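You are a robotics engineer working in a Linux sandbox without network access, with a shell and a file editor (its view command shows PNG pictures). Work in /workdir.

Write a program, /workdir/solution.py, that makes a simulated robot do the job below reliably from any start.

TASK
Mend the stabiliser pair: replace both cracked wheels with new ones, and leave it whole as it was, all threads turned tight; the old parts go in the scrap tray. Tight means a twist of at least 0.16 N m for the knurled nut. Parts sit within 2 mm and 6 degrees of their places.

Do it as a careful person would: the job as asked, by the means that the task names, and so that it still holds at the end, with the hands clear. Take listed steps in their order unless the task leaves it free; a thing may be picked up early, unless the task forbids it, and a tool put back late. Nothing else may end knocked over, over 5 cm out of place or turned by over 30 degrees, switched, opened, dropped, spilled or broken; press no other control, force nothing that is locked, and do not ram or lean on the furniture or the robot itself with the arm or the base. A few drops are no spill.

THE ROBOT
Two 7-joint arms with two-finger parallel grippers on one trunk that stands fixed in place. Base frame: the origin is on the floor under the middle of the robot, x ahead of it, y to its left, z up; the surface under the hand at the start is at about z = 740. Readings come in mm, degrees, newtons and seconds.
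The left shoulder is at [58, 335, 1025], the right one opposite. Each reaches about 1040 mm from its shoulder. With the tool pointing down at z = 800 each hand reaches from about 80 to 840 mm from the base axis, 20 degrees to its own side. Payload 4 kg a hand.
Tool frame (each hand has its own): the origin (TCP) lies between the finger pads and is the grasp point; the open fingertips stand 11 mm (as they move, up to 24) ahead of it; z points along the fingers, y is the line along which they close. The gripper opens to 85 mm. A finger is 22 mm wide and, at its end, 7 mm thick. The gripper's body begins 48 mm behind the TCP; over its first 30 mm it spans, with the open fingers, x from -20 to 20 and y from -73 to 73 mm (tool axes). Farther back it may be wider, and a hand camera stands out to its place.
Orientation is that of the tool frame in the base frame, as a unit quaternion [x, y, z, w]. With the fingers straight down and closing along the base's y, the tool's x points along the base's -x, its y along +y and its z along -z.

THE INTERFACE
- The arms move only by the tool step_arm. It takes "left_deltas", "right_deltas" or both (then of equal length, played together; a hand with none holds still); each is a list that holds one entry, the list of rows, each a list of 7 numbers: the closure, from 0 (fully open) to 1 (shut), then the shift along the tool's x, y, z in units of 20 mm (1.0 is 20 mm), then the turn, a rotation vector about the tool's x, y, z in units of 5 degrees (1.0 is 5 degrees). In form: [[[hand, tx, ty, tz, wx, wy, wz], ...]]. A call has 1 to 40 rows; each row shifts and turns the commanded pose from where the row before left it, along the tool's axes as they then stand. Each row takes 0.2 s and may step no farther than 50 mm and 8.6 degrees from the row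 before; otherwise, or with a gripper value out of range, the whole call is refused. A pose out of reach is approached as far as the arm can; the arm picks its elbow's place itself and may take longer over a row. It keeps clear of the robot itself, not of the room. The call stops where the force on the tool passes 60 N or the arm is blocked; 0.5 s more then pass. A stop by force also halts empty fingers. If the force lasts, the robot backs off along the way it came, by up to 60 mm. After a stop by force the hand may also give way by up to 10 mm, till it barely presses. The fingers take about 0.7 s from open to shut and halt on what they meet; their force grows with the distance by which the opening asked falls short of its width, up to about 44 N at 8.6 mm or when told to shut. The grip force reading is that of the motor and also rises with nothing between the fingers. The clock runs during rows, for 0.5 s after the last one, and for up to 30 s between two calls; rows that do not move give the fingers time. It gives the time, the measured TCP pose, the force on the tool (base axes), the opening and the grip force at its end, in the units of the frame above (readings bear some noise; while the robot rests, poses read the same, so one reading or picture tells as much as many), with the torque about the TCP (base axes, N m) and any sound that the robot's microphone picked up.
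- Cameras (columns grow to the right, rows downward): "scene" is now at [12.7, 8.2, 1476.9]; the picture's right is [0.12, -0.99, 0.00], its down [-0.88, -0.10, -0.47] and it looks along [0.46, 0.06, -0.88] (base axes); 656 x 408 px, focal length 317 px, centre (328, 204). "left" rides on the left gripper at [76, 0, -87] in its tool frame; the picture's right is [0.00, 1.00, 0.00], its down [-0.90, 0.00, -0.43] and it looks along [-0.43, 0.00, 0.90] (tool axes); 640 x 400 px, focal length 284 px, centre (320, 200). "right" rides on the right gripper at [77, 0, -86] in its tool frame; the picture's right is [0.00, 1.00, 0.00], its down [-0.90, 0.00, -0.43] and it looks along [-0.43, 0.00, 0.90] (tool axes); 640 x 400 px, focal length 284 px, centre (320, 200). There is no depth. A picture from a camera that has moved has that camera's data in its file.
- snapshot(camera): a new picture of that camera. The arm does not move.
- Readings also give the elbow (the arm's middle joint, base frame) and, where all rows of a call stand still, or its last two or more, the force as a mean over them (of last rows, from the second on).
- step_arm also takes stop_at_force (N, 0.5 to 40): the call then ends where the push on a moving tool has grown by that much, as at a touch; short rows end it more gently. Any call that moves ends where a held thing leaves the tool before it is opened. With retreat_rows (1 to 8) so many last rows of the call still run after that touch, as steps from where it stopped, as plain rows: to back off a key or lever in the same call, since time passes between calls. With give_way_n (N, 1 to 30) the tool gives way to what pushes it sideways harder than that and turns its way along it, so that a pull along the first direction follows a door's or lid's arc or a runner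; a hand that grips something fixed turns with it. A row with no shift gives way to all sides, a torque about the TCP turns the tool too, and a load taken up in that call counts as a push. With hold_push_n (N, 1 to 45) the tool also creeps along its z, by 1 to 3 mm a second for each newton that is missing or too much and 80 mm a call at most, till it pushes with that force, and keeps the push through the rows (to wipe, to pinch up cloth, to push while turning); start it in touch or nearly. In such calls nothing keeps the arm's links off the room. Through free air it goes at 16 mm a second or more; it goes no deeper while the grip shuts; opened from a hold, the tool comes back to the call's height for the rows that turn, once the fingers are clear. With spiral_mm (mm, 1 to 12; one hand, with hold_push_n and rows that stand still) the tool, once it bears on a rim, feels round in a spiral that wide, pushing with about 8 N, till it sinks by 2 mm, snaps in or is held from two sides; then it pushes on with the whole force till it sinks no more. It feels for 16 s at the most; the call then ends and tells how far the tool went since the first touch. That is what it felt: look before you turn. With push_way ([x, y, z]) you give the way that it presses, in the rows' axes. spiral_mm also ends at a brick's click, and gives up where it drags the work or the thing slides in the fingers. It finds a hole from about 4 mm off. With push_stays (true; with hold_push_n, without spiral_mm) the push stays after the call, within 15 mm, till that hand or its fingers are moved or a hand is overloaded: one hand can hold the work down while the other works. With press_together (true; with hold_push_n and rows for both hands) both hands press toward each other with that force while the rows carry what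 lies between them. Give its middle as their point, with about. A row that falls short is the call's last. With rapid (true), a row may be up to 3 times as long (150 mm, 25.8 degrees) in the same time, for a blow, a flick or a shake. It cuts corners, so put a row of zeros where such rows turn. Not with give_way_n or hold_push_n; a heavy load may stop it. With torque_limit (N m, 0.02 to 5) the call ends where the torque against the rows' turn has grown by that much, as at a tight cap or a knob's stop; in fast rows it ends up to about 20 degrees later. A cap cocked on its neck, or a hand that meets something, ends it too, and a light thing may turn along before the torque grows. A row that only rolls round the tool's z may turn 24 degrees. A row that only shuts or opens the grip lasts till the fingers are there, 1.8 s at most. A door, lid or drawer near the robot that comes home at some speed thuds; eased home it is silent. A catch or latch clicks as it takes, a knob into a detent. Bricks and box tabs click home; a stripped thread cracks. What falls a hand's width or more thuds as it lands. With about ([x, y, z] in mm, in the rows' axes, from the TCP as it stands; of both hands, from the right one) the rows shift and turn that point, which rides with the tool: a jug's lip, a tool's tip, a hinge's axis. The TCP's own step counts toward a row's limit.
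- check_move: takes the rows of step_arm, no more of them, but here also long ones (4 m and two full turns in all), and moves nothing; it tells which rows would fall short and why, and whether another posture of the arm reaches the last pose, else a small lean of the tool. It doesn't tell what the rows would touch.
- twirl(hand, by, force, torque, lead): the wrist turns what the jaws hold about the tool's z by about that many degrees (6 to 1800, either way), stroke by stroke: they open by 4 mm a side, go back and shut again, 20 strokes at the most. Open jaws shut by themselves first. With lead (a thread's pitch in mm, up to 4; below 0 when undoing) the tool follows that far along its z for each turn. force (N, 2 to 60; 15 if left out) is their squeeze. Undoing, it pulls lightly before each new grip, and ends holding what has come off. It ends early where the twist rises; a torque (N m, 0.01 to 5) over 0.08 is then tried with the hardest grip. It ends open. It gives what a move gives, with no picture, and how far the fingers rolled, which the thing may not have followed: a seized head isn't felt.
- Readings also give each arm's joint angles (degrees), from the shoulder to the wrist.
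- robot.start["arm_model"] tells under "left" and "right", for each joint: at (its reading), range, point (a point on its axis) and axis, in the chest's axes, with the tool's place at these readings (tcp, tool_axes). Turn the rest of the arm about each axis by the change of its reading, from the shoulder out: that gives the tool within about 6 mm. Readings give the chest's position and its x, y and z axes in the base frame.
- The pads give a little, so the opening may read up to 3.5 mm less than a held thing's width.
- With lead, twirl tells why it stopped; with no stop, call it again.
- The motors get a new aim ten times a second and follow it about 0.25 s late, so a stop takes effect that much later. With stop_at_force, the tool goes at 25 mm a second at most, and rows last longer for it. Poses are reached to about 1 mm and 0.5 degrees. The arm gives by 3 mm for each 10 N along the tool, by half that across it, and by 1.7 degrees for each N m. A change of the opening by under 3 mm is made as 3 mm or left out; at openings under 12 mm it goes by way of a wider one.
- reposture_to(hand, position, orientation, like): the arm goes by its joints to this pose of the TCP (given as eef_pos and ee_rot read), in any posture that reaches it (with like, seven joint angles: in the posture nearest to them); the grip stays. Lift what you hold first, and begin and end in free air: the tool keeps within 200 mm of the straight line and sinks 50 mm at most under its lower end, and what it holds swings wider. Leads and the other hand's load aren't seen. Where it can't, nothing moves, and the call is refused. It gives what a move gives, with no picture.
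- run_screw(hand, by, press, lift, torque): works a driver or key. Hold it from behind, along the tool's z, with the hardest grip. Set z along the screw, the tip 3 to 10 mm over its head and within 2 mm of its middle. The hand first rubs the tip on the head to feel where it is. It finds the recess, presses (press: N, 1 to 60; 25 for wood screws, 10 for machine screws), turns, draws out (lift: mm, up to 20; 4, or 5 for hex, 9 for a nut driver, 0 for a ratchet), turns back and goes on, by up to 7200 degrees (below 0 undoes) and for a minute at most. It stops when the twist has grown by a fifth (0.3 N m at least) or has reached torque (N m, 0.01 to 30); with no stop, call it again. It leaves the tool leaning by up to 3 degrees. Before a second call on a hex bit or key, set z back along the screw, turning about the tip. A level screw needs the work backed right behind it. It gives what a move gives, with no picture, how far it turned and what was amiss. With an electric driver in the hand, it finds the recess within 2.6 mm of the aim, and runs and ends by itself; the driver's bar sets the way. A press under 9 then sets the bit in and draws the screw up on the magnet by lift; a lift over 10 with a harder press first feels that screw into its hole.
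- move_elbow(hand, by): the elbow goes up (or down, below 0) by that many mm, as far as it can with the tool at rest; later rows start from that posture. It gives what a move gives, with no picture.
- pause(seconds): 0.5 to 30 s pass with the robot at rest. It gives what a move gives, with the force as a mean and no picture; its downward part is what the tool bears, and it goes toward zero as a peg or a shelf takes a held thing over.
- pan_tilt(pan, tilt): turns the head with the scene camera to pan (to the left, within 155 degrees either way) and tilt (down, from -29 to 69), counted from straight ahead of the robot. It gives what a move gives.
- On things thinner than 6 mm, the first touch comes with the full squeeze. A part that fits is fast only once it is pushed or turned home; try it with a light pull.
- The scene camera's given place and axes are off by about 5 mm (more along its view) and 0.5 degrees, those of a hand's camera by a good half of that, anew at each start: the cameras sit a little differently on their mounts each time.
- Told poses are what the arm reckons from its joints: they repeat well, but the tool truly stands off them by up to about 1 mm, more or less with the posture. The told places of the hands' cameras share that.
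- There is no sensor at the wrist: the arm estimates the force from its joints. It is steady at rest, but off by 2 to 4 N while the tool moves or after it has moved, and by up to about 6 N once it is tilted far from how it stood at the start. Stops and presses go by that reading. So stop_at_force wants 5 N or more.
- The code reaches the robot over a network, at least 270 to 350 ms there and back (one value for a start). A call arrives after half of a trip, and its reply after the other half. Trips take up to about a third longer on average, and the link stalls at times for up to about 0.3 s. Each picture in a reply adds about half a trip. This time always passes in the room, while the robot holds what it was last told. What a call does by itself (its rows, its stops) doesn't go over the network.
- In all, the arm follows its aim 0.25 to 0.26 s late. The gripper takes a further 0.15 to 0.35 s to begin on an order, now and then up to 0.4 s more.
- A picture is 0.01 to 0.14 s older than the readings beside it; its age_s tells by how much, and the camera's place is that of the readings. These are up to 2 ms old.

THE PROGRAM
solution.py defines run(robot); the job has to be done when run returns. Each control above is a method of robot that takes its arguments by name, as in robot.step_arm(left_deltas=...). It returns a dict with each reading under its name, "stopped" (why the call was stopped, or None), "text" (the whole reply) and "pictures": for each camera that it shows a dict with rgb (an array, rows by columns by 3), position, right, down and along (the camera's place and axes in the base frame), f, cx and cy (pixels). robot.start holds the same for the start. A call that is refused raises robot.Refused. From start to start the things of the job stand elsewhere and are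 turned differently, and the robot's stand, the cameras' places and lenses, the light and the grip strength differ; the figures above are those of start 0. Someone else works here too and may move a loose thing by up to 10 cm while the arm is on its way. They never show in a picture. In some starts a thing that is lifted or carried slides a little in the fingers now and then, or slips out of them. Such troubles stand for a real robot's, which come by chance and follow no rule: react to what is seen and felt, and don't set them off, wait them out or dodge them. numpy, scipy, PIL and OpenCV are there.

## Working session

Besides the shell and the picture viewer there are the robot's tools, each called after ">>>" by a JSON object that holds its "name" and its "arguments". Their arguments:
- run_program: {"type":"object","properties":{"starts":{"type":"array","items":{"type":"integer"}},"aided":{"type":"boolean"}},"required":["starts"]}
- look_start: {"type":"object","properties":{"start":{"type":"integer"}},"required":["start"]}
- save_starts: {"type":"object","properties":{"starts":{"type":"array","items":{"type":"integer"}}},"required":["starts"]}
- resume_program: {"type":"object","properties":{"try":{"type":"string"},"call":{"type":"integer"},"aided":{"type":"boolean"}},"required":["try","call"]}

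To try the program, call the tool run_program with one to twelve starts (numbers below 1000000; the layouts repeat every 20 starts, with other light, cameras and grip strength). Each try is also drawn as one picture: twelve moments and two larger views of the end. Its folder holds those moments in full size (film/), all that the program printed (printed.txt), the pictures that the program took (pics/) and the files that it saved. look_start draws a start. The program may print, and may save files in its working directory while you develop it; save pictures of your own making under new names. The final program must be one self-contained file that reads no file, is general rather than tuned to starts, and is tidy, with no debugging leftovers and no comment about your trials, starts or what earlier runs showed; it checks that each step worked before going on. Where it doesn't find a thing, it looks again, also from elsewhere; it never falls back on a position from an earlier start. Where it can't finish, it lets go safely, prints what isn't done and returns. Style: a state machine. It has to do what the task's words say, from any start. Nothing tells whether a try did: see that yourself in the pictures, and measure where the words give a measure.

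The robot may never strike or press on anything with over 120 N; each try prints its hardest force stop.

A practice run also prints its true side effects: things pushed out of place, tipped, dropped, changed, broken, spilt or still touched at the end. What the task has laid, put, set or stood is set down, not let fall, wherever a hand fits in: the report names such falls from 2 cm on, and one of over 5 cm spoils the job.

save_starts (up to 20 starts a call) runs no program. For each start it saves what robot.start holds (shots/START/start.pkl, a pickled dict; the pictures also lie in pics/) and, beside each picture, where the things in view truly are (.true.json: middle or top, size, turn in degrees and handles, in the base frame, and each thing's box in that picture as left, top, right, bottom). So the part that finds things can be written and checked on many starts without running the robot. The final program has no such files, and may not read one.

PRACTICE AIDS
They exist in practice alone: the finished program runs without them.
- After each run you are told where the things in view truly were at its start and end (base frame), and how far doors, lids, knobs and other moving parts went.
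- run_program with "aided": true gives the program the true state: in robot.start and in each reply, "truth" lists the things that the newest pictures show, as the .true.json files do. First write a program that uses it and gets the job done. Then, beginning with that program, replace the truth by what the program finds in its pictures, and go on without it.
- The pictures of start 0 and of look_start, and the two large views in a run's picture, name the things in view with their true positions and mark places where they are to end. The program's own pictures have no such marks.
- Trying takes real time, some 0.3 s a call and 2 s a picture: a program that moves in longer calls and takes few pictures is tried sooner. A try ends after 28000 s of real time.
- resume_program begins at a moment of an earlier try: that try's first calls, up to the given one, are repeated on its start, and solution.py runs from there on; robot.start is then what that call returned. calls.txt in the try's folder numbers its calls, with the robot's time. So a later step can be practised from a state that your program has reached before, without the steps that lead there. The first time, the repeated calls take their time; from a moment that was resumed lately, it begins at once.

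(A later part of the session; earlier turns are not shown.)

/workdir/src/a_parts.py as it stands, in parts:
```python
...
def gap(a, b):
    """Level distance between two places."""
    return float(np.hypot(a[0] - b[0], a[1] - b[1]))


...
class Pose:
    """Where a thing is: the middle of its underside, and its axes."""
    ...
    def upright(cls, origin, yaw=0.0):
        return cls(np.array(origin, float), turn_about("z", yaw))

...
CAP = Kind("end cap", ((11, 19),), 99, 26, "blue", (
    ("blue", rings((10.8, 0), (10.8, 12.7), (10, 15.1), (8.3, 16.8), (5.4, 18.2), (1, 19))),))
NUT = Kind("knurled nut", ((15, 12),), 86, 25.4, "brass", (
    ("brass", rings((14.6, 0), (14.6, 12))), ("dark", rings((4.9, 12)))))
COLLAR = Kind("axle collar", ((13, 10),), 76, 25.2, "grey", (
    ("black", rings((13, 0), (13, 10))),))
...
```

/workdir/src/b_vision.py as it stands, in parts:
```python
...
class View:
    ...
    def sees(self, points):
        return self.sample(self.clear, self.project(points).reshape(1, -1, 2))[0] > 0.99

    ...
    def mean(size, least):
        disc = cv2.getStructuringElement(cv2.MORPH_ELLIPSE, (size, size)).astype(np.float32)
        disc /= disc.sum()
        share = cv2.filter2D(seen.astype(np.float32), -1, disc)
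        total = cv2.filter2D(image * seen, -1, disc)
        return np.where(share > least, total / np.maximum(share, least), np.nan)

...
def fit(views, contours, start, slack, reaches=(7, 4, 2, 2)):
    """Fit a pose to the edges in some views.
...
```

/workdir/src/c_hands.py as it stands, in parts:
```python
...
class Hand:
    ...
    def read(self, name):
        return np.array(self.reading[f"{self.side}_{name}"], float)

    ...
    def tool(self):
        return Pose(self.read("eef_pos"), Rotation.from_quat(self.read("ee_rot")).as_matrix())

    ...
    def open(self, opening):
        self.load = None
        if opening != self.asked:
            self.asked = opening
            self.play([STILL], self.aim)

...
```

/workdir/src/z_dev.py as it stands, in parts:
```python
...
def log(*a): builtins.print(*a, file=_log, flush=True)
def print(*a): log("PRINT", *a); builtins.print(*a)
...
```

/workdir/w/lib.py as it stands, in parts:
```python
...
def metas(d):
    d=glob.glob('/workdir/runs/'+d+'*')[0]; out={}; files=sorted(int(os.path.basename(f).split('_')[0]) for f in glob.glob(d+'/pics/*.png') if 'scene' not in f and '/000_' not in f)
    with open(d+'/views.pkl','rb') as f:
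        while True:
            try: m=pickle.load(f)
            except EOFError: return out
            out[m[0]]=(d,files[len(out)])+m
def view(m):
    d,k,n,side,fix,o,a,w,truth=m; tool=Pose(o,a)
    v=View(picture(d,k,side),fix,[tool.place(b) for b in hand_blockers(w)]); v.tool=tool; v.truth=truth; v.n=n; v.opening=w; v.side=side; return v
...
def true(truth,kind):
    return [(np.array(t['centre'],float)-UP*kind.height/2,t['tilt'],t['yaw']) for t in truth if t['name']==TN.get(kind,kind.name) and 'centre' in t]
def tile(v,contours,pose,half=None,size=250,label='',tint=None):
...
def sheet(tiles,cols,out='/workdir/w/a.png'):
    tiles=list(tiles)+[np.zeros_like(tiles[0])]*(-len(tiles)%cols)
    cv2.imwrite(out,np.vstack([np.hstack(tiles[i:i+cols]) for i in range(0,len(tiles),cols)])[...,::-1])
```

>>> {"name": "run_program", "arguments": {"starts": [3,4,5,6,7,8], "aided": true}}

```text
start 3: the program ran to its end; ended at 1423 s after 746 calls; force stops 0; side effects: none; picture: runs/011_start3/film.png
truly, at the start (base frame, mm): new red wheel middle [362.0, 234.0, 760.0], turned 162.0 degrees; axle collar middle [445.0, 35.0, 821.0], turned -90.0 degrees; new red wheel middle [593.0, 264.0, 760.0], turned 62.0 degrees; knurled nut middle [445.0, 35.0, 832.0], turned -90.0 degrees; end cap middle [445.0, 35.0, 848.0], turned -90.0 degrees; knurled nut middle [445.0, -135.0, 832.0], turned -90.0 degrees; end cap middle [445.0, -135.0, 848.0], turned -90.0 degrees; cracked wheel middle [445.0, 35.0, 796.0], turned -90.0 degrees; cracked wheel middle [445.0, -135.0, 796.0], turned -90.0 degrees; scrap tray top [521.0, -360.0, 744.0], turned -107.0 degrees; scrap tray middle [521.0, -360.0, 758.0], turned -107.0 degrees
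truly, at the end (base frame, mm): new red wheel middle [445.0, -135.0, 796.0], turned 127.0 degrees; axle collar middle [445.0, 34.0, 821.0], turned -93.0 degrees; new red wheel middle [445.0, 35.0, 796.0], turned 32.0 degrees; knurled nut middle [445.0, 35.0, 832.0], turned 61.0 degrees; end cap middle [322.0, 39.0, 749.0], turned -79.0 degrees; knurled nut middle [445.0, -135.0, 832.0], turned 67.0 degrees; end cap middle [445.0, -135.0, 848.0], turned -136.0 degrees; cracked wheel middle [456.0, -340.0, 764.0], turned -135.0 degrees; cracked wheel middle [585.0, -379.0, 764.0], turned -123.0 degrees; scrap tray top [521.0, -360.0, 744.0], turned -107.0 degrees; scrap tray middle [521.0, -360.0, 758.0], turned -107.0 degrees
GRIP: the new wheel of the right axle is no longer there
FIND: the end cap of the right axle is not in view
FIND: the end cap of the right axle is not in view
FIND: the end cap of the right axle is not in view
FIND: the end cap of the left axle is not in view
FIND: the end cap of the left axle is not in view
FIND: the end cap of the left axle is not in view
FIND: the end cap of the left axle is not in view
FIND: the end cap of the left axle is not in view
FIND: the end cap of the left axle is not in view
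FIND: the end cap of the left axle is not in view
FIND: the end cap of the left axle is not in view
Not done: fit the end cap of the left axle.
end t 1422.9 calls 746

start 4: the program ran to its end; ended at 1196 s after 601 calls; force stops 0; side effects: none; picture: runs/011_start4/film.png
truly, at the start (base frame, mm): new red wheel middle [294.0, 215.0, 760.0], turned -111.0 degrees; axle collar middle [395.0, -15.0, 821.0], turned -90.0 degrees; new red wheel middle [513.0, 178.0, 760.0], turned 160.0 degrees; axle collar middle [395.0, -185.0, 821.0], turned -90.0 degrees; knurled nut middle [395.0, -15.0, 832.0], turned -90.0 degrees; end cap middle [395.0, -15.0, 848.0], turned -90.0 degrees; knurled nut middle [395.0, -185.0, 832.0], turned -90.0 degrees; end cap middle [395.0, -185.0, 848.0], turned -90.0 degrees; cracked wheel middle [395.0, -15.0, 796.0], turned -90.0 degrees; cracked wheel middle [395.0, -185.0, 796.0], turned -90.0 degrees; scrap tray top [481.0, -461.0, 744.0], turned -62.0 degrees; scrap tray middle [481.0, -461.0, 758.0], turned -62.0 degrees; leaflet middle [742.0, -60.0, 873.0], turned -91.0 degrees
truly, at the end (base frame, mm): new red wheel middle [395.0, -15.0, 796.0], turned -130.0 degrees; axle collar middle [395.0, -15.0, 821.0], turned -87.0 degrees; new red wheel middle [395.0, -185.0, 796.0], turned 125.0 degrees; axle collar middle [395.0, -185.0, 821.0], turned -90.0 degrees; knurled nut middle [258.0, 309.0, 746.0], turned -4.0 degrees; end cap middle [274.0, -10.0, 749.0], turned -77.0 degrees; knurled nut middle [395.0, -185.0, 832.0], turned -129.0 degrees; end cap middle [273.0, -190.0, 749.0], turned -80.0 degrees; cracked wheel middle [426.0, -492.0, 764.0], turned -157.0 degrees; cracked wheel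 middle [544.0, -428.0, 764.0], turned -125.0 degrees; scrap tray top [481.0, -461.0, 744.0], turned -62.0 degrees; leaflet middle [742.0, -60.0, 873.0], turned -91.0 degrees; scrap tray middle [481.0, -461.0, 758.0], turned -62.0 degrees
UNSCREW: the knurled nut of the right axle does not come off
PARK: the knurled nut slipped out of the fingers
GRIP: the knurled nut of the left axle is no longer there
FIND: the knurled nut of the left axle is not in view
FIND: the knurled nut of the left axle is not in view
FIND: the knurled nut of the left axle is not in view
FIND: the knurled nut of the left axle is not in view
FIND: the knurled nut of the left axle is not in view
FIND: the knurled nut of the left axle is not in view
FIND: the knurled nut of the left axle is not in view
FIND: the knurled nut of the left axle is not in view
Not done: fit the knurled nut of the left axle.
Not done: fit the end cap of the right axle.
Not done: fit the end cap of the left axle.
end t 1195.4 calls 601

start 5: the program ran to its end; ended at 642 s after 306 calls; force stops 0; side effects: none; picture: runs/011_start5/film.png
truly, at the start (base frame, mm): new red wheel middle [338.0, 433.0, 760.0], turned -124.0 degrees; axle collar middle [395.0, 135.0, 821.0], turned -90.0 degrees; new red wheel middle [566.0, 384.0, 760.0], turned -22.0 degrees; axle collar middle [395.0, -35.0, 821.0], turned -90.0 degrees; knurled nut middle [395.0, 135.0, 832.0], turned -90.0 degrees; end cap middle [395.0, 135.0, 848.0], turned -90.0 degrees; knurled nut middle [395.0, -35.0, 832.0], turned -90.0 degrees; end cap middle [395.0, -35.0, 848.0], turned -90.0 degrees; cracked wheel middle [395.0, 135.0, 796.0], turned -90.0 degrees; cracked wheel middle [395.0, -35.0, 796.0], turned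 -90.0 degrees; scrap tray top [511.0, -324.0, 744.0], turned -77.0 degrees
truly, at the end (base frame, mm): new red wheel middle [338.0, 433.0, 760.0], turned -124.0 degrees; axle collar middle [395.0, 135.0, 821.0], turned -90.0 degrees; new red wheel middle [566.0, 384.0, 760.0], turned -22.0 degrees; axle collar middle [272.0, -100.0, 745.0], turned -80.0 degrees; knurled nut middle [273.0, 79.0, 746.0], turned 67.0 degrees; end cap middle [272.0, 140.0, 749.0], turned -79.0 degrees; knurled nut middle [273.0, 19.0, 746.0], turned 73.0 degrees; end cap middle [273.0, -40.0, 749.0], turned -78.0 degrees; cracked wheel middle [395.0, 135.0, 796.0], turned -90.0 degrees; cracked wheel middle [574.0, -306.0, 764.0], turned -114.0 degrees; scrap tray top [511.0, -324.0, 744.0], turned -77.0 degrees; scrap tray middle [511.0, -324.0, 758.0], turned -77.0 degrees
LIFT: the axle collar slipped out of the fingers
FIND: the axle collar of the left axle is not in view
FIND: the axle collar of the left axle is not in view
FIND: the axle collar of the left axle is not in view
FIND: the axle collar of the left axle is not in view
FIND: the axle collar of the left axle is not in view
FIND: the axle collar of the left axle is not in view
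FIND: the axle collar of the left axle is not in view
Not done: take off the axle collar of the left axle.
Not done: scrap the cracked wheel of the left axle.
Not done: fit the new wheel of the right axle.
Not done: fit the new wheel of the left axle.
Not done: fit the axle collar of the right axle.
Not done: fit the axle collar of the left axle.
Not done: fit the knurled nut of the right axle.
Not done: fit the knurled nut of the left axle.
Not done: fit the end cap of the right axle.
Not done: fit the end cap of the left axle.
end t 641.6 calls 306

start 6: the program ran to its end; ended at 1042 s after 557 calls; force stops 0; side effects: none; picture: runs/011_start6/film.png
truly, at the start (base frame, mm): new red wheel middle [284.0, 321.0, 760.0], turned 142.0 degrees; axle collar middle [395.0, 135.0, 821.0], turned -90.0 degrees; new red wheel middle [462.0, 353.0, 760.0], turned -63.0 degrees; axle collar middle [395.0, -35.0, 821.0], turned -90.0 degrees; knurled nut middle [395.0, 135.0, 832.0], turned -90.0 degrees; end cap middle [395.0, 135.0, 848.0], turned -90.0 degrees; knurled nut middle [395.0, -35.0, 832.0], turned -90.0 degrees; end cap middle [395.0, -35.0, 848.0], turned -90.0 degrees; cracked wheel middle [395.0, 135.0, 796.0], turned -90.0 degrees; cracked wheel middle [395.0, -35.0, 796.0], turned -90.0 degrees; scrap tray top [479.0, -274.0, 744.0], turned -80.0 degrees; scrap tray middle [479.0, -274.0, 758.0], turned -80.0 degrees; leaflet middle [770.0, 28.0, 873.0], turned -93.0 degrees
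truly, at the end (base frame, mm): new red wheel middle [395.0, -35.0, 796.0], turned 95.0 degrees; axle collar middle [395.0, 135.0, 821.0], turned -90.0 degrees; new red wheel middle [395.0, 135.0, 796.0], turned -97.0 degrees; knurled nut middle [272.0, 77.0, 746.0], turned 67.0 degrees; end cap middle [273.0, 138.0, 749.0], turned -79.0 degrees; knurled nut middle [395.0, -35.0, 832.0], turned 56.0 degrees; end cap middle [273.0, -41.0, 749.0], turned -77.0 degrees; cracked wheel middle [412.0, -285.0, 764.0], turned -137.0 degrees; cracked wheel middle [545.0, -260.0, 764.0], turned -123.0 degrees; scrap tray top [479.0, -274.0, 744.0], turned -80.0 degrees; scrap tray middle [479.0, -274.0, 758.0], turned -80.0 degrees
GRIP: the fingers met something by the knurled nut of the left axle
GRIP: the fingers met something by the knurled nut of the left axle
GRIP: the fingers met something by the knurled nut of the left axle
GRIP: the fingers met something by the knurled nut of the left axle
GRIP: the fingers met something by the knurled nut of the left axle
GRIP: the fingers met something by the knurled nut of the left axle
GRIP: the fingers met something by the knurled nut of the left axle
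GRIP: the fingers met something by the knurled nut of the left axle
Not done: fit the knurled nut of the left axle.
Not done: fit the end cap of the right axle.
Not done: fit the end cap of the left axle.
end t 1041.6 calls 557

start 7: the program ran to its end; ended at 409 s after 202 calls; force stops 0; side effects: none; picture: runs/011_start7/film.png
truly, at the start (base frame, mm): new red wheel middle [345.0, 356.0, 760.0], turned 124.0 degrees; axle collar middle [445.0, 85.0, 821.0], turned -90.0 degrees; new red wheel middle [564.0, 382.0, 760.0], turned -75.0 degrees; axle collar middle [445.0, -85.0, 821.0], turned -90.0 degrees; knurled nut middle [445.0, 85.0, 832.0], turned -90.0 degrees; end cap middle [445.0, 85.0, 848.0], turned -90.0 degrees; knurled nut middle [445.0, -85.0, 832.0], turned -90.0 degrees; end cap middle [445.0, -85.0, 848.0], turned -90.0 degrees; cracked wheel middle [445.0, 85.0, 796.0], turned -90.0 degrees; cracked wheel middle [445.0, -85.0, 796.0], turned -90.0 degrees; scrap tray top [418.0, -379.0, 744.0], turned -90.0 degrees; scrap tray middle [418.0, -379.0, 758.0], turned -90.0 degrees; leaflet middle [776.0, 2.0, 873.0], turned -106.0 degrees
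truly, at the end (base frame, mm): new red wheel middle [345.0, 356.0, 760.0], turned 124.0 degrees; axle collar middle [445.0, 85.0, 821.0], turned -90.0 degrees; new red wheel middle [564.0, 382.0, 760.0], turned -75.0 degrees; axle collar middle [323.0, -20.0, 745.0], turned -73.0 degrees; knurled nut middle [445.0, 85.0, 832.0], turned -90.0 degrees; end cap middle [445.0, 85.0, 848.0], turned -90.0 degrees; knurled nut middle [322.0, -140.0, 746.0], turned 67.0 degrees; end cap middle [322.0, -80.0, 749.0], turned -64.0 degrees; cracked wheel middle [445.0, 85.0, 796.0], turned -90.0 degrees; cracked wheel middle [445.0, -85.0, 796.0], turned -91.0 degrees; scrap tray top [418.0, -379.0, 744.0], turned -90.0 degrees; scrap tray middle [418.0, -379.0, 758.0], turned -90.0 degrees
LIFT: the cracked wheel slipped out of the fingers
FIND: the cracked wheel of the right axle is not in view
FIND: the cracked wheel of the right axle is not in view
FIND: the cracked wheel of the right axle is not in view
FIND: the cracked wheel of the right axle is not in view
FIND: the cracked wheel of the right axle is not in view
FIND: the cracked wheel of the right axle is not in view
FIND: the cracked wheel of the right axle is not in view
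Not done: scrap the cracked wheel of the right axle.
Not done: take off the end cap of the left axle.
Not done: take off the knurled nut of the left axle.
Not done: take off the axle collar of the left axle.
Not done: scrap the cracked wheel of the left axle.
Not done: fit the new wheel of the right axle.
Not done: fit the new wheel of the left axle.
Not done: fit the axle collar of the right axle.
Not done: fit the axle collar of the left axle.
Not done: fit the knurled nut of the right axle.
Not done: fit the knurled nut of the left axle.
Not done: fit the end cap of the right axle.
Not done: fit the end cap of the left axle.
end t 408.6 calls 202

start 8: the program ran to its end; ended at 1160 s after 657 calls; force stops 0; side effects: none; picture: runs/011_start8/film.png
truly, at the start (base frame, mm): new red wheel middle [357.0, 337.0, 760.0], turned -128.0 degrees; axle collar middle [445.0, 85.0, 821.0], turned -90.0 degrees; new red wheel middle [550.0, 288.0, 760.0], turned -169.0 degrees; axle collar middle [445.0, -85.0, 821.0], turned -90.0 degrees; knurled nut middle [445.0, 85.0, 832.0], turned -90.0 degrees; end cap middle [445.0, 85.0, 848.0], turned -90.0 degrees; knurled nut middle [445.0, -85.0, 832.0], turned -90.0 degrees; end cap middle [445.0, -85.0, 848.0], turned -90.0 degrees; cracked wheel middle [445.0, 85.0, 796.0], turned -90.0 degrees; cracked wheel middle [445.0, -85.0, 796.0], turned -90.0 degrees; scrap tray top [429.0, -381.0, 744.0], turned -84.0 degrees; scrap tray middle [429.0, -381.0, 758.0], turned -84.0 degrees; leaflet middle [791.0, -5.0, 873.0], turned -81.0 degrees
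truly, at the end (base frame, mm): new red wheel middle [445.0, 85.0, 796.0], turned -162.0 degrees; axle collar middle [445.0, 85.0, 821.0], turned -92.0 degrees; new red wheel middle [445.0, -85.0, 796.0], turned 149.0 degrees; knurled nut middle [322.0, 30.0, 746.0], turned 69.0 degrees; end cap middle [323.0, 90.0, 749.0], turned -79.0 degrees; knurled nut middle [445.0, -85.0, 832.0], turned 62.0 degrees; end cap middle [323.0, -90.0, 749.0], turned -95.0 degrees; cracked wheel middle [364.0, -388.0, 764.0], turned -148.0 degrees; cracked wheel middle [497.0, -374.0, 764.0], turned -128.0 degrees; scrap tray top [429.0, -381.0, 744.0], turned -84.0 degrees; scrap tray middle [429.0, -381.0, 758.0], turned -84.0 degrees
GRIP: the fingers met something by the knurled nut of the left axle
GRIP: the fingers met something by the knurled nut of the left axle
GRIP: the fingers met something by the knurled nut of the left axle
GRIP: the fingers met something by the knurled nut of the left axle
GRIP: the fingers met something by the knurled nut of the left axle
GRIP: the fingers met something by the knurled nut of the left axle
GRIP: the fingers met something by the knurled nut of the left axle
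GRIP: the fingers met something by the knurled nut of the left axle
Not done: fit the knurled nut of the left axle.
Not done: fit the end cap of the right axle.
Not done: fit the end cap of the left axle.
end t 1159.9 calls 657
```

```bash
cd /workdir; ls -l --time-style=+%T runs/011_start*/{log.txt,solution.py} | awk '{print $6,$7}'
```

```text
13:39:00 runs/011_start3/log.txt
13:21:10 runs/011_start3/solution.py
13:36:10 runs/011_start4/log.txt
13:21:20 runs/011_start4/solution.py
13:29:36 runs/011_start5/log.txt
13:21:10 runs/011_start5/solution.py
13:34:22 runs/011_start6/log.txt
13:21:10 runs/011_start6/solution.py
13:26:10 runs/011_start7/log.txt
13:21:21 runs/011_start7/solution.py
13:35:53 runs/011_start8/log.txt
13:21:10 runs/011_start8/solution.py
```

```bash
cd /workdir; grep -m1 -B12 "PRINT GRIP: the fingers met" runs/011_start6/log.txt | cut -c1-170; echo; grep -m1 -B8 "PRINT FIND: the end cap" runs/011_start3/log.txt | cut -c1-150; echo; grep -m1 -B14 "PRINT UNSCREW" runs/011_start4/log.txt | cut -c1-150; echo;  grep -m1 -B12 "PRINT PARK" runs/011_start4/log.txt | cut -c1-170; echo;  grep -m1 -B3 "PRINT LIFT" runs/011_start[57]/log.txt | cut -c26-190; grep -h TWIST runs/011*/log.txt | tr -s ' ' | tr '\n' ';'; grep -h "HELD" runs/011*/log.txt | python -c "
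import sys,re
for l in sys.stdin:
    o=eval(re.search(r'\[.*\]',l).group()); t=int(re.search(r'tilt (\d+)',l).group(1))
    if max(map(abs,o))>2.2 or t>2: print(l.strip())"
```

```text
 491 t934 r n1 c0.00 d[0.0, 0.0, 0.0] w0  p [394.4, -34.9, 887.7] F [-1.2, 0.5, -1.5] T -0.16 o 84.8 q7 -53.3  
 492 t935 r n1 c0.00 d[0.0, 0.0, -4.0] w0  p [394.0, -34.6, 891.5] F [-1.0, -0.3, 0.2] T -0.15 o 84.8 q7 -53.5  
 493 t938 r n14 c0.00 d[72.8, -125.8, -3.0] w-104  p [252.4, 53.8, 895.1] F [1.3, -1.5, 0.6] T 0.02 o 84.8 q7 20.6  
 494 t938 snapshot {'camera': 'right'}
    fit brass [272.7, 79.7, 739.8] -> [272.0, 79.7, 739.8] tilt 0 q 0.97
== GRIP fit the knurled nut of the left axle t 938.5
 495 t941 r n1 c0.41 d[0.0, 0.0, 0.0] w0  p [252.6, 53.5, 895.1] F [1.4, -1.6, 0.5] T 0.01 o 50.2 q7 20.5  
 496 t942 r n3 c0.41 d[0.5, -0.7, 93.6] w-0  p [251.4, 53.7, 800.9] F [-0.1, -1.4, -0.5] T 0.09 o 50.2 q7 16.4  
 497 t942 snapshot {'camera': 'right'}
    fit brass [272.0, 79.7, 739.8] -> [272.5, 79.5, 739.8] tilt 0 q 0.9
 498 t944 r n1 c0.41 d[-0.5, 0.3, 0.0] w0  p [252.6, 53.9, 801.4] F [-1.3, -0.6, 0.7] T 0.05 o 50.2 q7 16.6  
 499 t947 r n13 c0.41 d[0.0, 0.0, 36.0] w0 {'stop_at_force': 7.0} p [252.4, 54.4, 772.5] F [-0.3, -1.0, 1.3] T -0.13 o 50.2 q7 15.0 the force on the tool changed by 
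PRINT GRIP: the fingers met something by the knurled nut of the left axle

 671 t1256 snapshot {'camera': 'right'}
    fit blue [323.0, -140.8, 740.3] -> [322.2, -141.1, 740.3] tilt 0 q 0.59
 672 t1261 r n17 c0.00 d[0.0, 0.0, -75.0] w130  p [322.5, -141.4, 970.3] F [1.2, 0.1, -0.2] T -0.21 o 85.2 q7 -86.4  
 673 t1261 snapshot {'camera': 'right'}
    fit blue [323.6, -142.0, 740.3] -> [322.7, -142.5, 740.3] tilt 0 q 0.64
    fit blue [456.8, -125.8, 740.3] -> [460.2, -128.0, 740.3] tilt 0 q 0.36
    fit blue [321.8, 36.2, 740.3] -> [321.9, 36.2, 740.3] tilt 0 q 0.59
    fit blue [519.8, 75.8, 740.3] -> [521.3, 76.1, 740.3] tilt 0 q 0.35
PRINT FIND: the end cap of the right axle is not in view

 160 t345 r n1 c0.49 d[0.0, 0.0, 1.2] w0  p [395.3, -185.6, 860.8] F [-1.0, -1.8, 2.0] T -0.04 o 43.7 q7 -87.5  
 161 t346 r n1 c0.49 d[0.2, -0.2, 0.4] w0  p [395.6, -185.9, 860.8] F [-0.2, 0.2, 1.9] T -0.11 o 43.7 q7 -87.4  
 162 t348 r n1 c1.00 d[0.0, 0.0, 0.0] w0  p [394.9, -185.6, 860.7] F [-1.9, 1.5, 2.4] T -0.09 o 29.6 q7 -87.4  
 163 t353 r n14 c1.00 d[0.0, 0.0, -1.2] w-300  p [393.6, -185.4, 863.5] F [-7.6, 1.5, 2.7] T -0.06 o 30.0 q7 94.8  
 164 t354 r n1 c1.00 d[0.0, 0.0, -4.0] w0  p [393.5, -185.6, 865.1] F [-7.1, 1.8, -3.7] T -0.06 o 30.0 q7 95.0  
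 165 t355 r n1 c1.00 d[0.0, 0.0, 4.0] w0  p [393.5, -185.6, 864.7] F [-8.9, 0.8, 3.4] T -0.06 o 30.0 q7 95.0  
 166 t357 r n1 c0.49 d[0.0, 0.0, 0.0] w0  p [393.8, -185.7, 865.3] F [0.6, -1.3, 1.3] T 0.09 o 43.7 q7 95.3  
 167 t362 r n14 c0.49 d[0.0, 0.0, 0.0] w300  p [395.4, -186.3, 861.6] F [0.4, -0.4, 1.7] T 0.04 o 43.7 q7 -85.0  
 168 t363 r n1 c0.49 d[0.0, 0.0, 1.2] w0  p [395.3, -186.4, 860.9] F [1.3, 0.0, 1.4] T 0.01 o 43.7 q7 -84.7  
 169 t364 r n1 c0.49 d[-0.2, 0.0, 0.5] w-0  p [395.3, -186.6, 859.6] F [0.8, -1.0, 1.7] T 0.0 o 43.7 q7 -84.6  
 170 t366 r n1 c1.00 d[0.0, 0.0, 0.0] w0  p [394.7, -185.8, 859.6] F [-0.6, -0.9, 1.7] T 0.0 o 30.0 q7 -84.7  
 171 t371 r n14 c1.00 d[0.0, 0.0, -1.2] w-300  p [393.4, -185.2, 863.3] F [-11.4, 1.6, 3.7] T -0.09 o 29.6 q7 96.3  
 172 t372 r n1 c1.00 d[0.0, 0.0, -4.0] w0  p [393.4, -185.3, 864.6] F [-10.3, 1.4, -2.5] T -0.1 o 29.6 q7 96.5  
 173 t373 r n1 c1.00 d[0.0, 0.0, 4.0] w0  p [393.4, -185.3, 864.5] F [-11.5, -0.1, 6.0] T -0.1 o 29.6 q7 96.5  
PRINT UNSCREW: the knurled nut of the right axle does not come off

 309 t648 r n1 c1.00 d[0.0, 0.0, 0.0] w0  p [395.0, -15.9, 859.9] F [1.5, 0.5, 1.9] T -0.04 o 30.0 q7 -94.8  
 310 t653 r n14 c1.00 d[0.0, 0.0, -1.2] w-300  p [394.8, -15.6, 861.5] F [0.3, 1.2, 2.5] T 0.0 o 30.0 q7 108.6  
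 311 t654 r n1 c1.00 d[0.0, 0.0, -4.0] w0  p [394.7, -15.9, 865.4] F [1.0, -0.5, 1.5] T -0.03 o 30.0 q7 108.9  
 312 t654 snapshot {'camera': 'right'}
    HELD grip knurled nut off(tool) [-0.4, -0.2, -1.0] tilt 0 z 847.0
== LIFT take off the knurled nut of the left axle t 654.0
 313 t656 r n4 c1.00 d[0.0, 0.0, -17.7] w0 {'stop_at_force': 25} p [395.1, -16.1, 883.2] F [1.0, -0.3, 0.6] T 0.01 o 30.0 q7 110.3  
== PARK take off the knurled nut of the left axle t 656.2
 314 t658 pan_tilt {'pan': -19.8, 'tilt': 62.0}
 315 t658 snapshot {'camera': 'scene'}
 316 t659 r n1 c1.00 d[0.0, 0.0, -10.3] w0  p [395.2, -16.5, 893.3] F [1.1, -1.5, -0.2] T 0.02 o 30.0 q7 110.9  
 317 t661 r n9 c1.00 d[125.3, 36.2, -0.2] w67  p [326.9, 20.6, 894.0] F [0.1, -0.7, 2.1] T -0.08 o 0.0 q7 68.4 the held thing left the tool; th 
PRINT PARK: the knurled nut slipped out of the fingers

   HELD grip axle collar off(tool) [-0.2, 0.4, -0.3] tilt 0 z 821.0
= LIFT take off the axle collar of the left axle t 557.4
274 t560 r n9 c1.00 d[0.0, 0.0, -42.0] w0 {'stop_at_force': 25} p [395.4, 134.9, 854.9] F [-1.8, -0.8, 0.1] T -0.23 o 9.7 q7 41.1 the held thing left the tool; th 
RINT LIFT: the axle collar slipped out of the fingers

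   HELD grip cracked wheel off(tool) [-0.1, -0.5, -0.3] tilt 0 z 796.0
= LIFT scrap the cracked wheel of the right axle t 330.3
170 t334 r n17 c1.00 d[0.0, 0.0, -82.0] w0 {'stop_at_force': 25} p [444.9, -84.8, 865.5] F [2.9, 1.2, -1.4] T -0.01 o 9.2 q7 36.4 the held thing left the tool; th 
RINT LIFT: the cracked wheel slipped out of the fingers
 TWIST -0.02 nut z 93.4; TWIST 0.02 nut z 86.4; TWIST 0.0 nut z 86.0; TWIST 0.29 nut z 86.0; TWIST 0.01 nut z 89.1; TWIST 0.22 nut z 86.0; TWIST 0.29 nut z 86.0; TWIST 0.37 nut z 86.0; TWIST -0.03 nut z 93.2; TWIST -0.08 nut z 86.0; TWIST 0.03 nut z 86.0; TWIST 0.06 nut z 86.0; TWIST 0.28 nut z 86.0;HELD grip knurled nut off(tool) [-1.3, 0.4, -10.5] tilt 0 z 847.0
HELD pre knurled nut off(tool) [-2.0, -0.2, -11.8] tilt 0 z 799.0
HELD grip knurled nut off(tool) [0.8, -0.6, -0.3] tilt 180 z 746.0
HELD pre knurled nut off(tool) [1.2, -0.2, -0.1] tilt 180 z 788.0
HELD pre axle collar off(tool) [-0.3, 0.1, 2.6] tilt 0 z 861.0
```

```bash
cd /workdir; grep -A12 -m1 "torque grew" runs/011_start6/log.txt | cut -c1-150; echo; grep -A400 "PRINT PARK" runs/011_start4/log.txt | grep -E "fit brass|==.*nut|PRINT" | head -12| cut -c1-120;  grep -B7 -A8 "PRINT GRIP: the knurled" runs/011_start4/log.txt | cut -c1-140; cat > w/t8.py <<'E'
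exec(open('w/lib.py').read())
T=[]
for r,k,ns in (('011_start3',CAP,range(660,700)),('011_start4',CAP,range(540,560))):
    M=metas(r)
    for n in [n for n in M if n in ns][:6]:
        v=view(M[n]); c=true(v.truth,k)
        if not c: continue
        o=min(c,key=lambda t:gap(t[0],v.tool.origin))[0]
        p,q=fit([v],k.contours,Pose.upright(o),(3,0,0,0))
        T.append(tile(v,k.contours,p,size=200,label=f'{n} q{q:.2f} w{v.opening}')); T.append(tile(v,k.contours,p,size=200,tint='blue'))
sheet(T,6)
E
python w/t8.py
```

```text
 464 t894 r n14 c1.00 d[0.0, 0.0, 1.2] w300 {'torque_limit': 0.25} p [394.6, -34.4, 850.4] F [-0.8, 2.2, -0.6] T -0.26 o 30.0 q7 73.1 the torque grew 
 465 t896 r n1 c0.49 d[0.0, 0.0, 0.0] w0  p [395.0, -34.9, 850.4] F [0.7, -0.1, -0.1] T 0.05 o 43.6 q7 73.7  
 466 t899 r n15 c0.49 d[0.0, 0.0, 0.0] w-334  p [394.1, -34.4, 851.1] F [0.6, -0.5, 0.2] T -0.13 o 43.6 q7 175.5  ['right hand out of reach, approache
 467 t900 r n1 c0.49 d[-0.5, -0.1, -0.8] w0  p [394.0, -34.2, 851.3] F [0.4, 0.2, -0.1] T -0.12 o 43.6 q7 175.5  
 468 t904 r n14 c0.49 d[-0.4, -0.2, 0.1] w106  p [393.6, -34.1, 851.2] F [0.4, 1.2, -0.3] T -0.07 o 43.6 q7 75.8  
 469 t906 r n6 c0.49 d[-0.8, 0.2, 0.0] w42  p [394.7, -34.4, 851.8] F [-0.1, -0.7, -2.0] T 0.01 o 43.6 q7 35.7  
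 470 t907 r n3 c0.49 d[-0.2, -0.2, 0.4] w17  p [394.8, -34.4, 851.5] F [-0.5, -0.3, -1.0] T -0.09 o 43.6 q7 19.6  
 471 t909 r n1 c1.00 d[0.0, 0.0, 0.0] w0  p [394.6, -34.5, 851.6] F [-0.6, -0.2, -0.1] T -0.1 o 30.0 q7 19.8  
 472 t910 r n2 c1.00 d[0.0, 0.0, 0.0] w30  p [394.8, -34.0, 851.0] F [0.9, 0.6, 0.1] T 0.13 o 30.0 q7 0.1  
 473 t911 r n1 c1.00 d[0.0, 0.0, 0.0] w8  p [395.0, -35.4, 850.9] F [3.8, 0.4, -0.6] T 0.36 o 29.7 q7 -6.8  
 474 t912 r n1 c1.00 d[0.0, 0.0, 0.0] w8  p [395.1, -34.2, 850.8] F [0.5, 0.0, 0.0] T 0.17 o 30.0 q7 -13.6  
 475 t913 r n1 c1.00 d[0.0, 0.0, 0.0] w8  p [394.8, -35.3, 850.9] F [0.3, -2.8, 0.8] T 0.26 o 29.7 q7 -20.5  
 476 t914 r n1 c1.00 d[0.0, 0.0, 0.0] w8  p [395.1, -34.4, 851.1] F [1.8, -0.1, -1.8] T 0.19 o 30.0 q7 -27.7  

PRINT PARK: the knurled nut slipped out of the fingers
== RECOVER take off the knurled nut of the left axle t 661.2
== CHOOSE take off the knurled nut of the left axle t 663.0
== FIND take off the knurled nut of the left axle t 663.0
    fit brass [307.3, 39.9, 739.7] -> [306.0, 40.5, 739.7] tilt 0 q 0.93
== GRIP take off the knurled nut of the left axle t 666.5
    fit brass [306.0, 40.5, 739.7] -> [306.0, 40.5, 739.7] tilt 0 q 0.0
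PRINT GRIP: the knurled nut of the left axle is no longer there
== RECOVER take off the knurled nut of the left axle t 671.8
== CHOOSE take off the knurled nut of the left axle t 671.8
== FIND take off the knurled nut of the left axle t 671.8
    fit brass [237.8, 67.2, 739.7] -> [238.3, 68.7, 739.7] tilt 0 q 0.55
    fit brass [307.3, 39.9, 739.7] -> [306.0, 40.5, 739.7] tilt 0 q 0.93
== GRIP take off the knurled nut of the left axle t 666.5
 322 t669 r n1 c0.41 d[0.0, 0.0, 0.0] w0  p [327.4, 20.9, 894.7] F [0.4, -0.9, 2.5] T -0.07 o 50.4 q7 37.8  
 323 t670 r n3 c0.41 d[28.5, -3.6, 3.0] w-19  p [306.4, 40.8, 891.6] F [1.1, 0.2, 1.7] T 0.06 o 50.4 q7 50.0  
 324 t672 r n3 c0.41 d[0.0, 0.0, 90.6] w0  p [305.6, 40.4, 800.6] F [1.8, 0.0, 1.7] T 0.06 o 50.4 q7 42.8  
 325 t672 snapshot {'camera': 'right'}
    fit brass [306.0, 40.5, 739.7] -> [306.0, 40.5, 739.7] tilt 0 q 0.0
PRINT GRIP: the knurled nut of the left axle is no longer there
== RECOVER take off the knurled nut of the left axle t 671.8
== CHOOSE take off the knurled nut of the left axle t 671.8
== FIND take off the knurled nut of the left axle t 671.8
 326 t674 r n1 c0.00 d[0.0, 0.0, 0.0] w0  p [305.9, 40.3, 801.1] F [1.9, -0.2, 1.5] T 0.06 o 85.3 q7 42.8  
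 327 t676 r n3 c0.00 d[0.0, 0.0, -90.6] w0  p [306.2, 40.7, 891.6] F [0.8, -1.4, 1.6] T 0.01 o 85.3 q7 49.4  
 328 t677 r n2 c0.00 d[0.0, 0.0, -3.0] w15  p [306.4, 41.0, 894.4] F [-0.1, -0.9, 1.0] T 0.0 o 85.3 q7 37.5  
 329 t677 snapshot {'camera': 'right'}
    fit brass [237.8, 67.2, 739.7] -> [238.3, 68.7, 739.7] tilt 0 q 0.55
```

View /workdir/w/a.png

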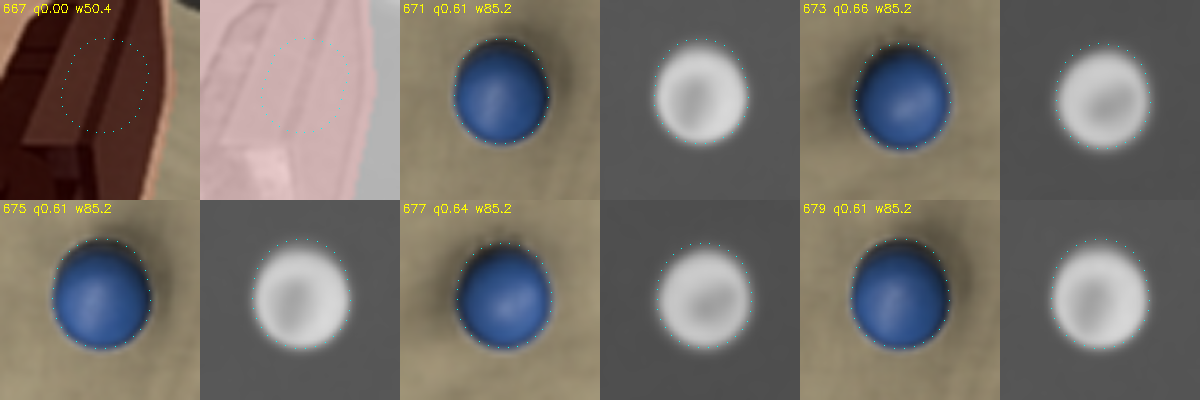

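```bash
cd /workdir; cat > w/t10.py <<'E'
exec(open('w/lib.py').read())
from collections import defaultdict
R=defaultdict(list); T=[]
def extra(v):
    s=cv2.GaussianBlur(v.rgb.astype(np.float32),(0,0),0.7); r,g,b=np.moveaxis(np.log(s+8),2,0); t=v.tints
    t['nr']=-r; t['c2']=0.5*b-r; t['c3']=0.7*b-r*1.0;  t['nb']=-b; t['n2']=0.6*g-b; t['n3']=0.8*r-b; t['rb']=r-b; t['k2']=0.4*b-r
V={CAP:['blue','nr','c2','c3'],NUT:['brass','nb','n2','n3','rb'],COLLAR:['black','dark','nr','k2','c3']}
for d in sorted(glob.glob('runs/01[01]*')):
    M=metas(d[5:]); seen=Counter()
    for n,m in M.items():
        tool=m[5]
        todo=[(k,o,tilt) for k in V for o,tilt,_ in true(m[-1],k) if gap(o,tool)<100 and not(gap(o,tool)<8 and tool[2]-o[2]<32)]
        todo=[(k,o,tilt) for k,o,tilt in todo if o[2]<745 or (gap(o,tool)<8 and (n>300 or k is CAP))]
        if not todo: continue
        v=view(m); extra(v)
        for k,o,tilt in todo:
            if v.sees(o+k.contours[0][1]).mean()<0.95: continue
            where=('table' if o[2]<745 else 'axle')+('_near' if tool[2]-o[2]<100 else '_far')
            if k is not CAP and o[2]>745 and any(gap(o,x[0])<5 and x[0][2]>o[2] for kk in V for x in true(m[-1],kk)): continue
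            seen[k,where]+=1
            if seen[k,where]>5: continue
            if o[2]<745: o[2]=740
            if k is CAP and o[2]>800: o[2]=839
            for t in V[k]:
                p,q=fit([v],((t,k.contours[0][1]),),Pose.upright(o),(3,0,0,0),(4,2,2))
                R[k.name,where,t].append((q,*((p.origin-o)@v.tool.axes)[:2]))
for key,x in sorted(R.items()):
    x=np.array(x); print(key,len(x),'q min %.2f p20 %.2f med %.2f'%tuple(np.percentile(x[:,0],[0,20,50])),'off',x[:,1:].mean(0),'sd',x[:,1:].std(0))
E
python w/t10.py
```

```text
('axle collar', 'axle_far', 'black') 7 q min 0.86 p20 0.89 med 0.91 off [-0.64 -1.05] sd [0.49 0.52]
('axle collar', 'axle_far', 'c3') 7 q min 0.56 p20 0.58 med 0.58 off [-1.98 -1.11] sd [0.7  0.54]
('axle collar', 'axle_far', 'dark') 7 q min 0.84 p20 0.89 med 0.90 off [-0.61 -1.05] sd [0.51 0.51]
('axle collar', 'axle_far', 'k2') 7 q min 0.71 p20 0.75 med 0.81 off [-1.14 -1.07] sd [0.59 0.52]
('axle collar', 'axle_far', 'nr') 7 q min 0.84 p20 0.89 med 0.90 off [-0.61 -1.05] sd [0.51 0.51]
('axle collar', 'axle_near', 'black') 16 q min 0.51 p20 0.54 med 0.61 off [0.01 0.03] sd [0.74 0.48]
('axle collar', 'axle_near', 'c3') 16 q min 0.38 p20 0.43 med 0.52 off [-1.83  0.04] sd [1.4  0.43]
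('axle collar', 'axle_near', 'dark') 16 q min 0.54 p20 0.57 med 0.64 off [0.02 0.01] sd [0.74 0.49]
('axle collar', 'axle_near', 'k2') 16 q min 0.34 p20 0.39 med 0.44 off [-0.21  0.01] sd [0.84 0.51]
('axle collar', 'axle_near', 'nr') 16 q min 0.52 p20 0.57 med 0.64 off [0.02 0.01] sd [0.74 0.49]
('axle collar', 'table_far', 'black') 15 q min 0.66 p20 0.75 med 0.89 off [ 0.05 -0.19] sd [1.07 0.68]
('axle collar', 'table_far', 'c3') 15 q min 0.48 p20 0.58 med 0.64 off [-0.06 -0.18] sd [0.92 0.67]
('axle collar', 'table_far', 'dark') 15 q min 0.72 p20 0.96 med 1.00 off [ 0.22 -0.19] sd [1.04 0.68]
('axle collar', 'table_far', 'k2') 15 q min 0.59 p20 0.72 med 0.98 off [ 0.06 -0.19] sd [1.11 0.68]
('axle collar', 'table_far', 'nr') 15 q min 0.67 p20 0.93 med 1.00 off [ 0.18 -0.19] sd [1.09 0.68]
('axle collar', 'table_near', 'black') 10 q min 0.52 p20 0.54 med 0.56 off [ 0.13 -0.15] sd [0.71 0.3 ]
('axle collar', 'table_near', 'c3') 10 q min 0.38 p20 0.42 med 0.47 off [ 0.46 -0.17] sd [0.33 0.35]
('axle collar', 'table_near', 'dark') 10 q min 0.56 p20 0.57 med 0.62 off [ 0.16 -0.14] sd [0.71 0.3 ]
('axle collar', 'table_near', 'k2') 10 q min 0.50 p20 0.53 med 0.56 off [-0.01 -0.13] sd [0.79 0.28]
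('axle collar', 'table_near', 'nr') 10 q min 0.56 p20 0.56 med 0.62 off [ 0.   -0.13] sd [0.79 0.29]
('end cap', 'axle_near', 'blue') 26 q min 0.38 p20 0.69 med 0.81 off [-0.2  -1.22] sd [1.52 1.7 ]
('end cap', 'axle_near', 'c2') 26 q min 0.38 p20 0.55 med 0.78 off [-0.32 -1.29] sd [1.28 1.77]
('end cap', 'axle_near', 'c3') 26 q min 0.39 p20 0.62 med 0.79 off [-0.18 -1.27] sd [1.51 1.71]
('end cap', 'axle_near', 'nr') 26 q min 0.20 p20 0.56 med 0.71 off [-0.19 -1.3 ] sd [1.46 1.65]
('end cap', 'table_far', 'blue') 27 q min 0.45 p20 0.53 med 0.61 off [-0.02 -0.19] sd [0.91 0.6 ]
('end cap', 'table_far', 'c2') 27 q min 0.56 p20 0.94 med 0.97 off [-0.08 -0.11] sd [1.02 0.68]
('end cap', 'table_far', 'c3') 27 q min 0.48 p20 0.77 med 0.89 off [-0.09 -0.14] sd [0.97 0.66]
('end cap', 'table_far', 'nr') 27 q min 0.69 p20 0.99 med 1.00 off [ 0.   -0.09] sd [0.96 0.68]
('end cap', 'table_near', 'blue') 24 q min 0.51 p20 0.60 med 0.77 off [-0.06 -0.17] sd [0.73 0.53]
('end cap', 'table_near', 'c2') 24 q min 0.59 p20 0.83 med 0.88 off [ 0.07 -0.19] sd [0.69 0.51]
('end cap', 'table_near', 'c3') 24 q min 0.56 p20 0.76 med 0.85 off [ 0.01 -0.17] sd [0.71 0.5 ]
('end cap', 'table_near', 'nr') 24 q min 0.66 p20 0.89 med 0.93 off [ 0.08 -0.17] sd [0.66 0.5 ]
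('knurled nut', 'axle_near', 'brass') 5 q min 0.45 p20 0.49 med 0.61 off [-1.46 -0.21] sd [1.07 0.62]
('knurled nut', 'axle_near', 'n2') 5 q min 0.39 p20 0.42 med 0.44 off [-1.73 -0.11] sd [1.71 0.47]
('knurled nut', 'axle_near', 'n3') 5 q min 0.23 p20 0.27 med 0.31 off [-0.67 -0.36] sd [1.16 0.34]
('knurled nut', 'axle_near', 'nb') 5 q min 0.26 p20 0.28 med 0.30 off [-0.09  0.19] sd [1.67 0.35]
('knurled nut', 'axle_near', 'rb') 5 q min 0.13 p20 0.28 med 0.35 off [-1.11 -0.  ] sd [0.17 0.51]
('knurled nut', 'table_far', 'brass') 19 q min 0.45 p20 0.87 med 0.95 off [0.17 0.02] sd [0.97 0.47]
('knurled nut', 'table_far', 'n2') 19 q min 0.31 p20 0.62 med 0.80 off [0.4  0.13] sd [0.87 0.61]
('knurled nut', 'table_far', 'n3') 19 q min 0.32 p20 0.79 med 0.95 off [0.21 0.07] sd [0.91 0.46]
('knurled nut', 'table_far', 'nb') 19 q min 0.34 p20 0.44 med 0.62 off [0.41 0.29] sd [0.84 0.96]
('knurled nut', 'table_far', 'rb') 19 q min 0.39 p20 0.91 med 0.95 off [0.14 0.02] sd [0.87 0.43]
('knurled nut', 'table_near', 'brass') 12 q min 0.61 p20 0.73 med 0.87 off [ 0.42 -0.2 ] sd [0.7  0.52]
('knurled nut', 'table_near', 'n2') 12 q min 0.64 p20 0.76 med 0.87 off [ 0.45 -0.2 ] sd [0.67 0.52]
('knurled nut', 'table_near', 'n3') 12 q min 0.63 p20 0.86 med 0.91 off [ 0.41 -0.21] sd [0.69 0.52]
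('knurled nut', 'table_near', 'nb') 12 q min 0.53 p20 0.70 med 0.85 off [ 0.46 -0.18] sd [0.63 0.52]
('knurled nut', 'table_near', 'rb') 12 q min 0.62 p20 0.82 med 0.92 off [ 0.4 -0.2] sd [0.71 0.51]
```

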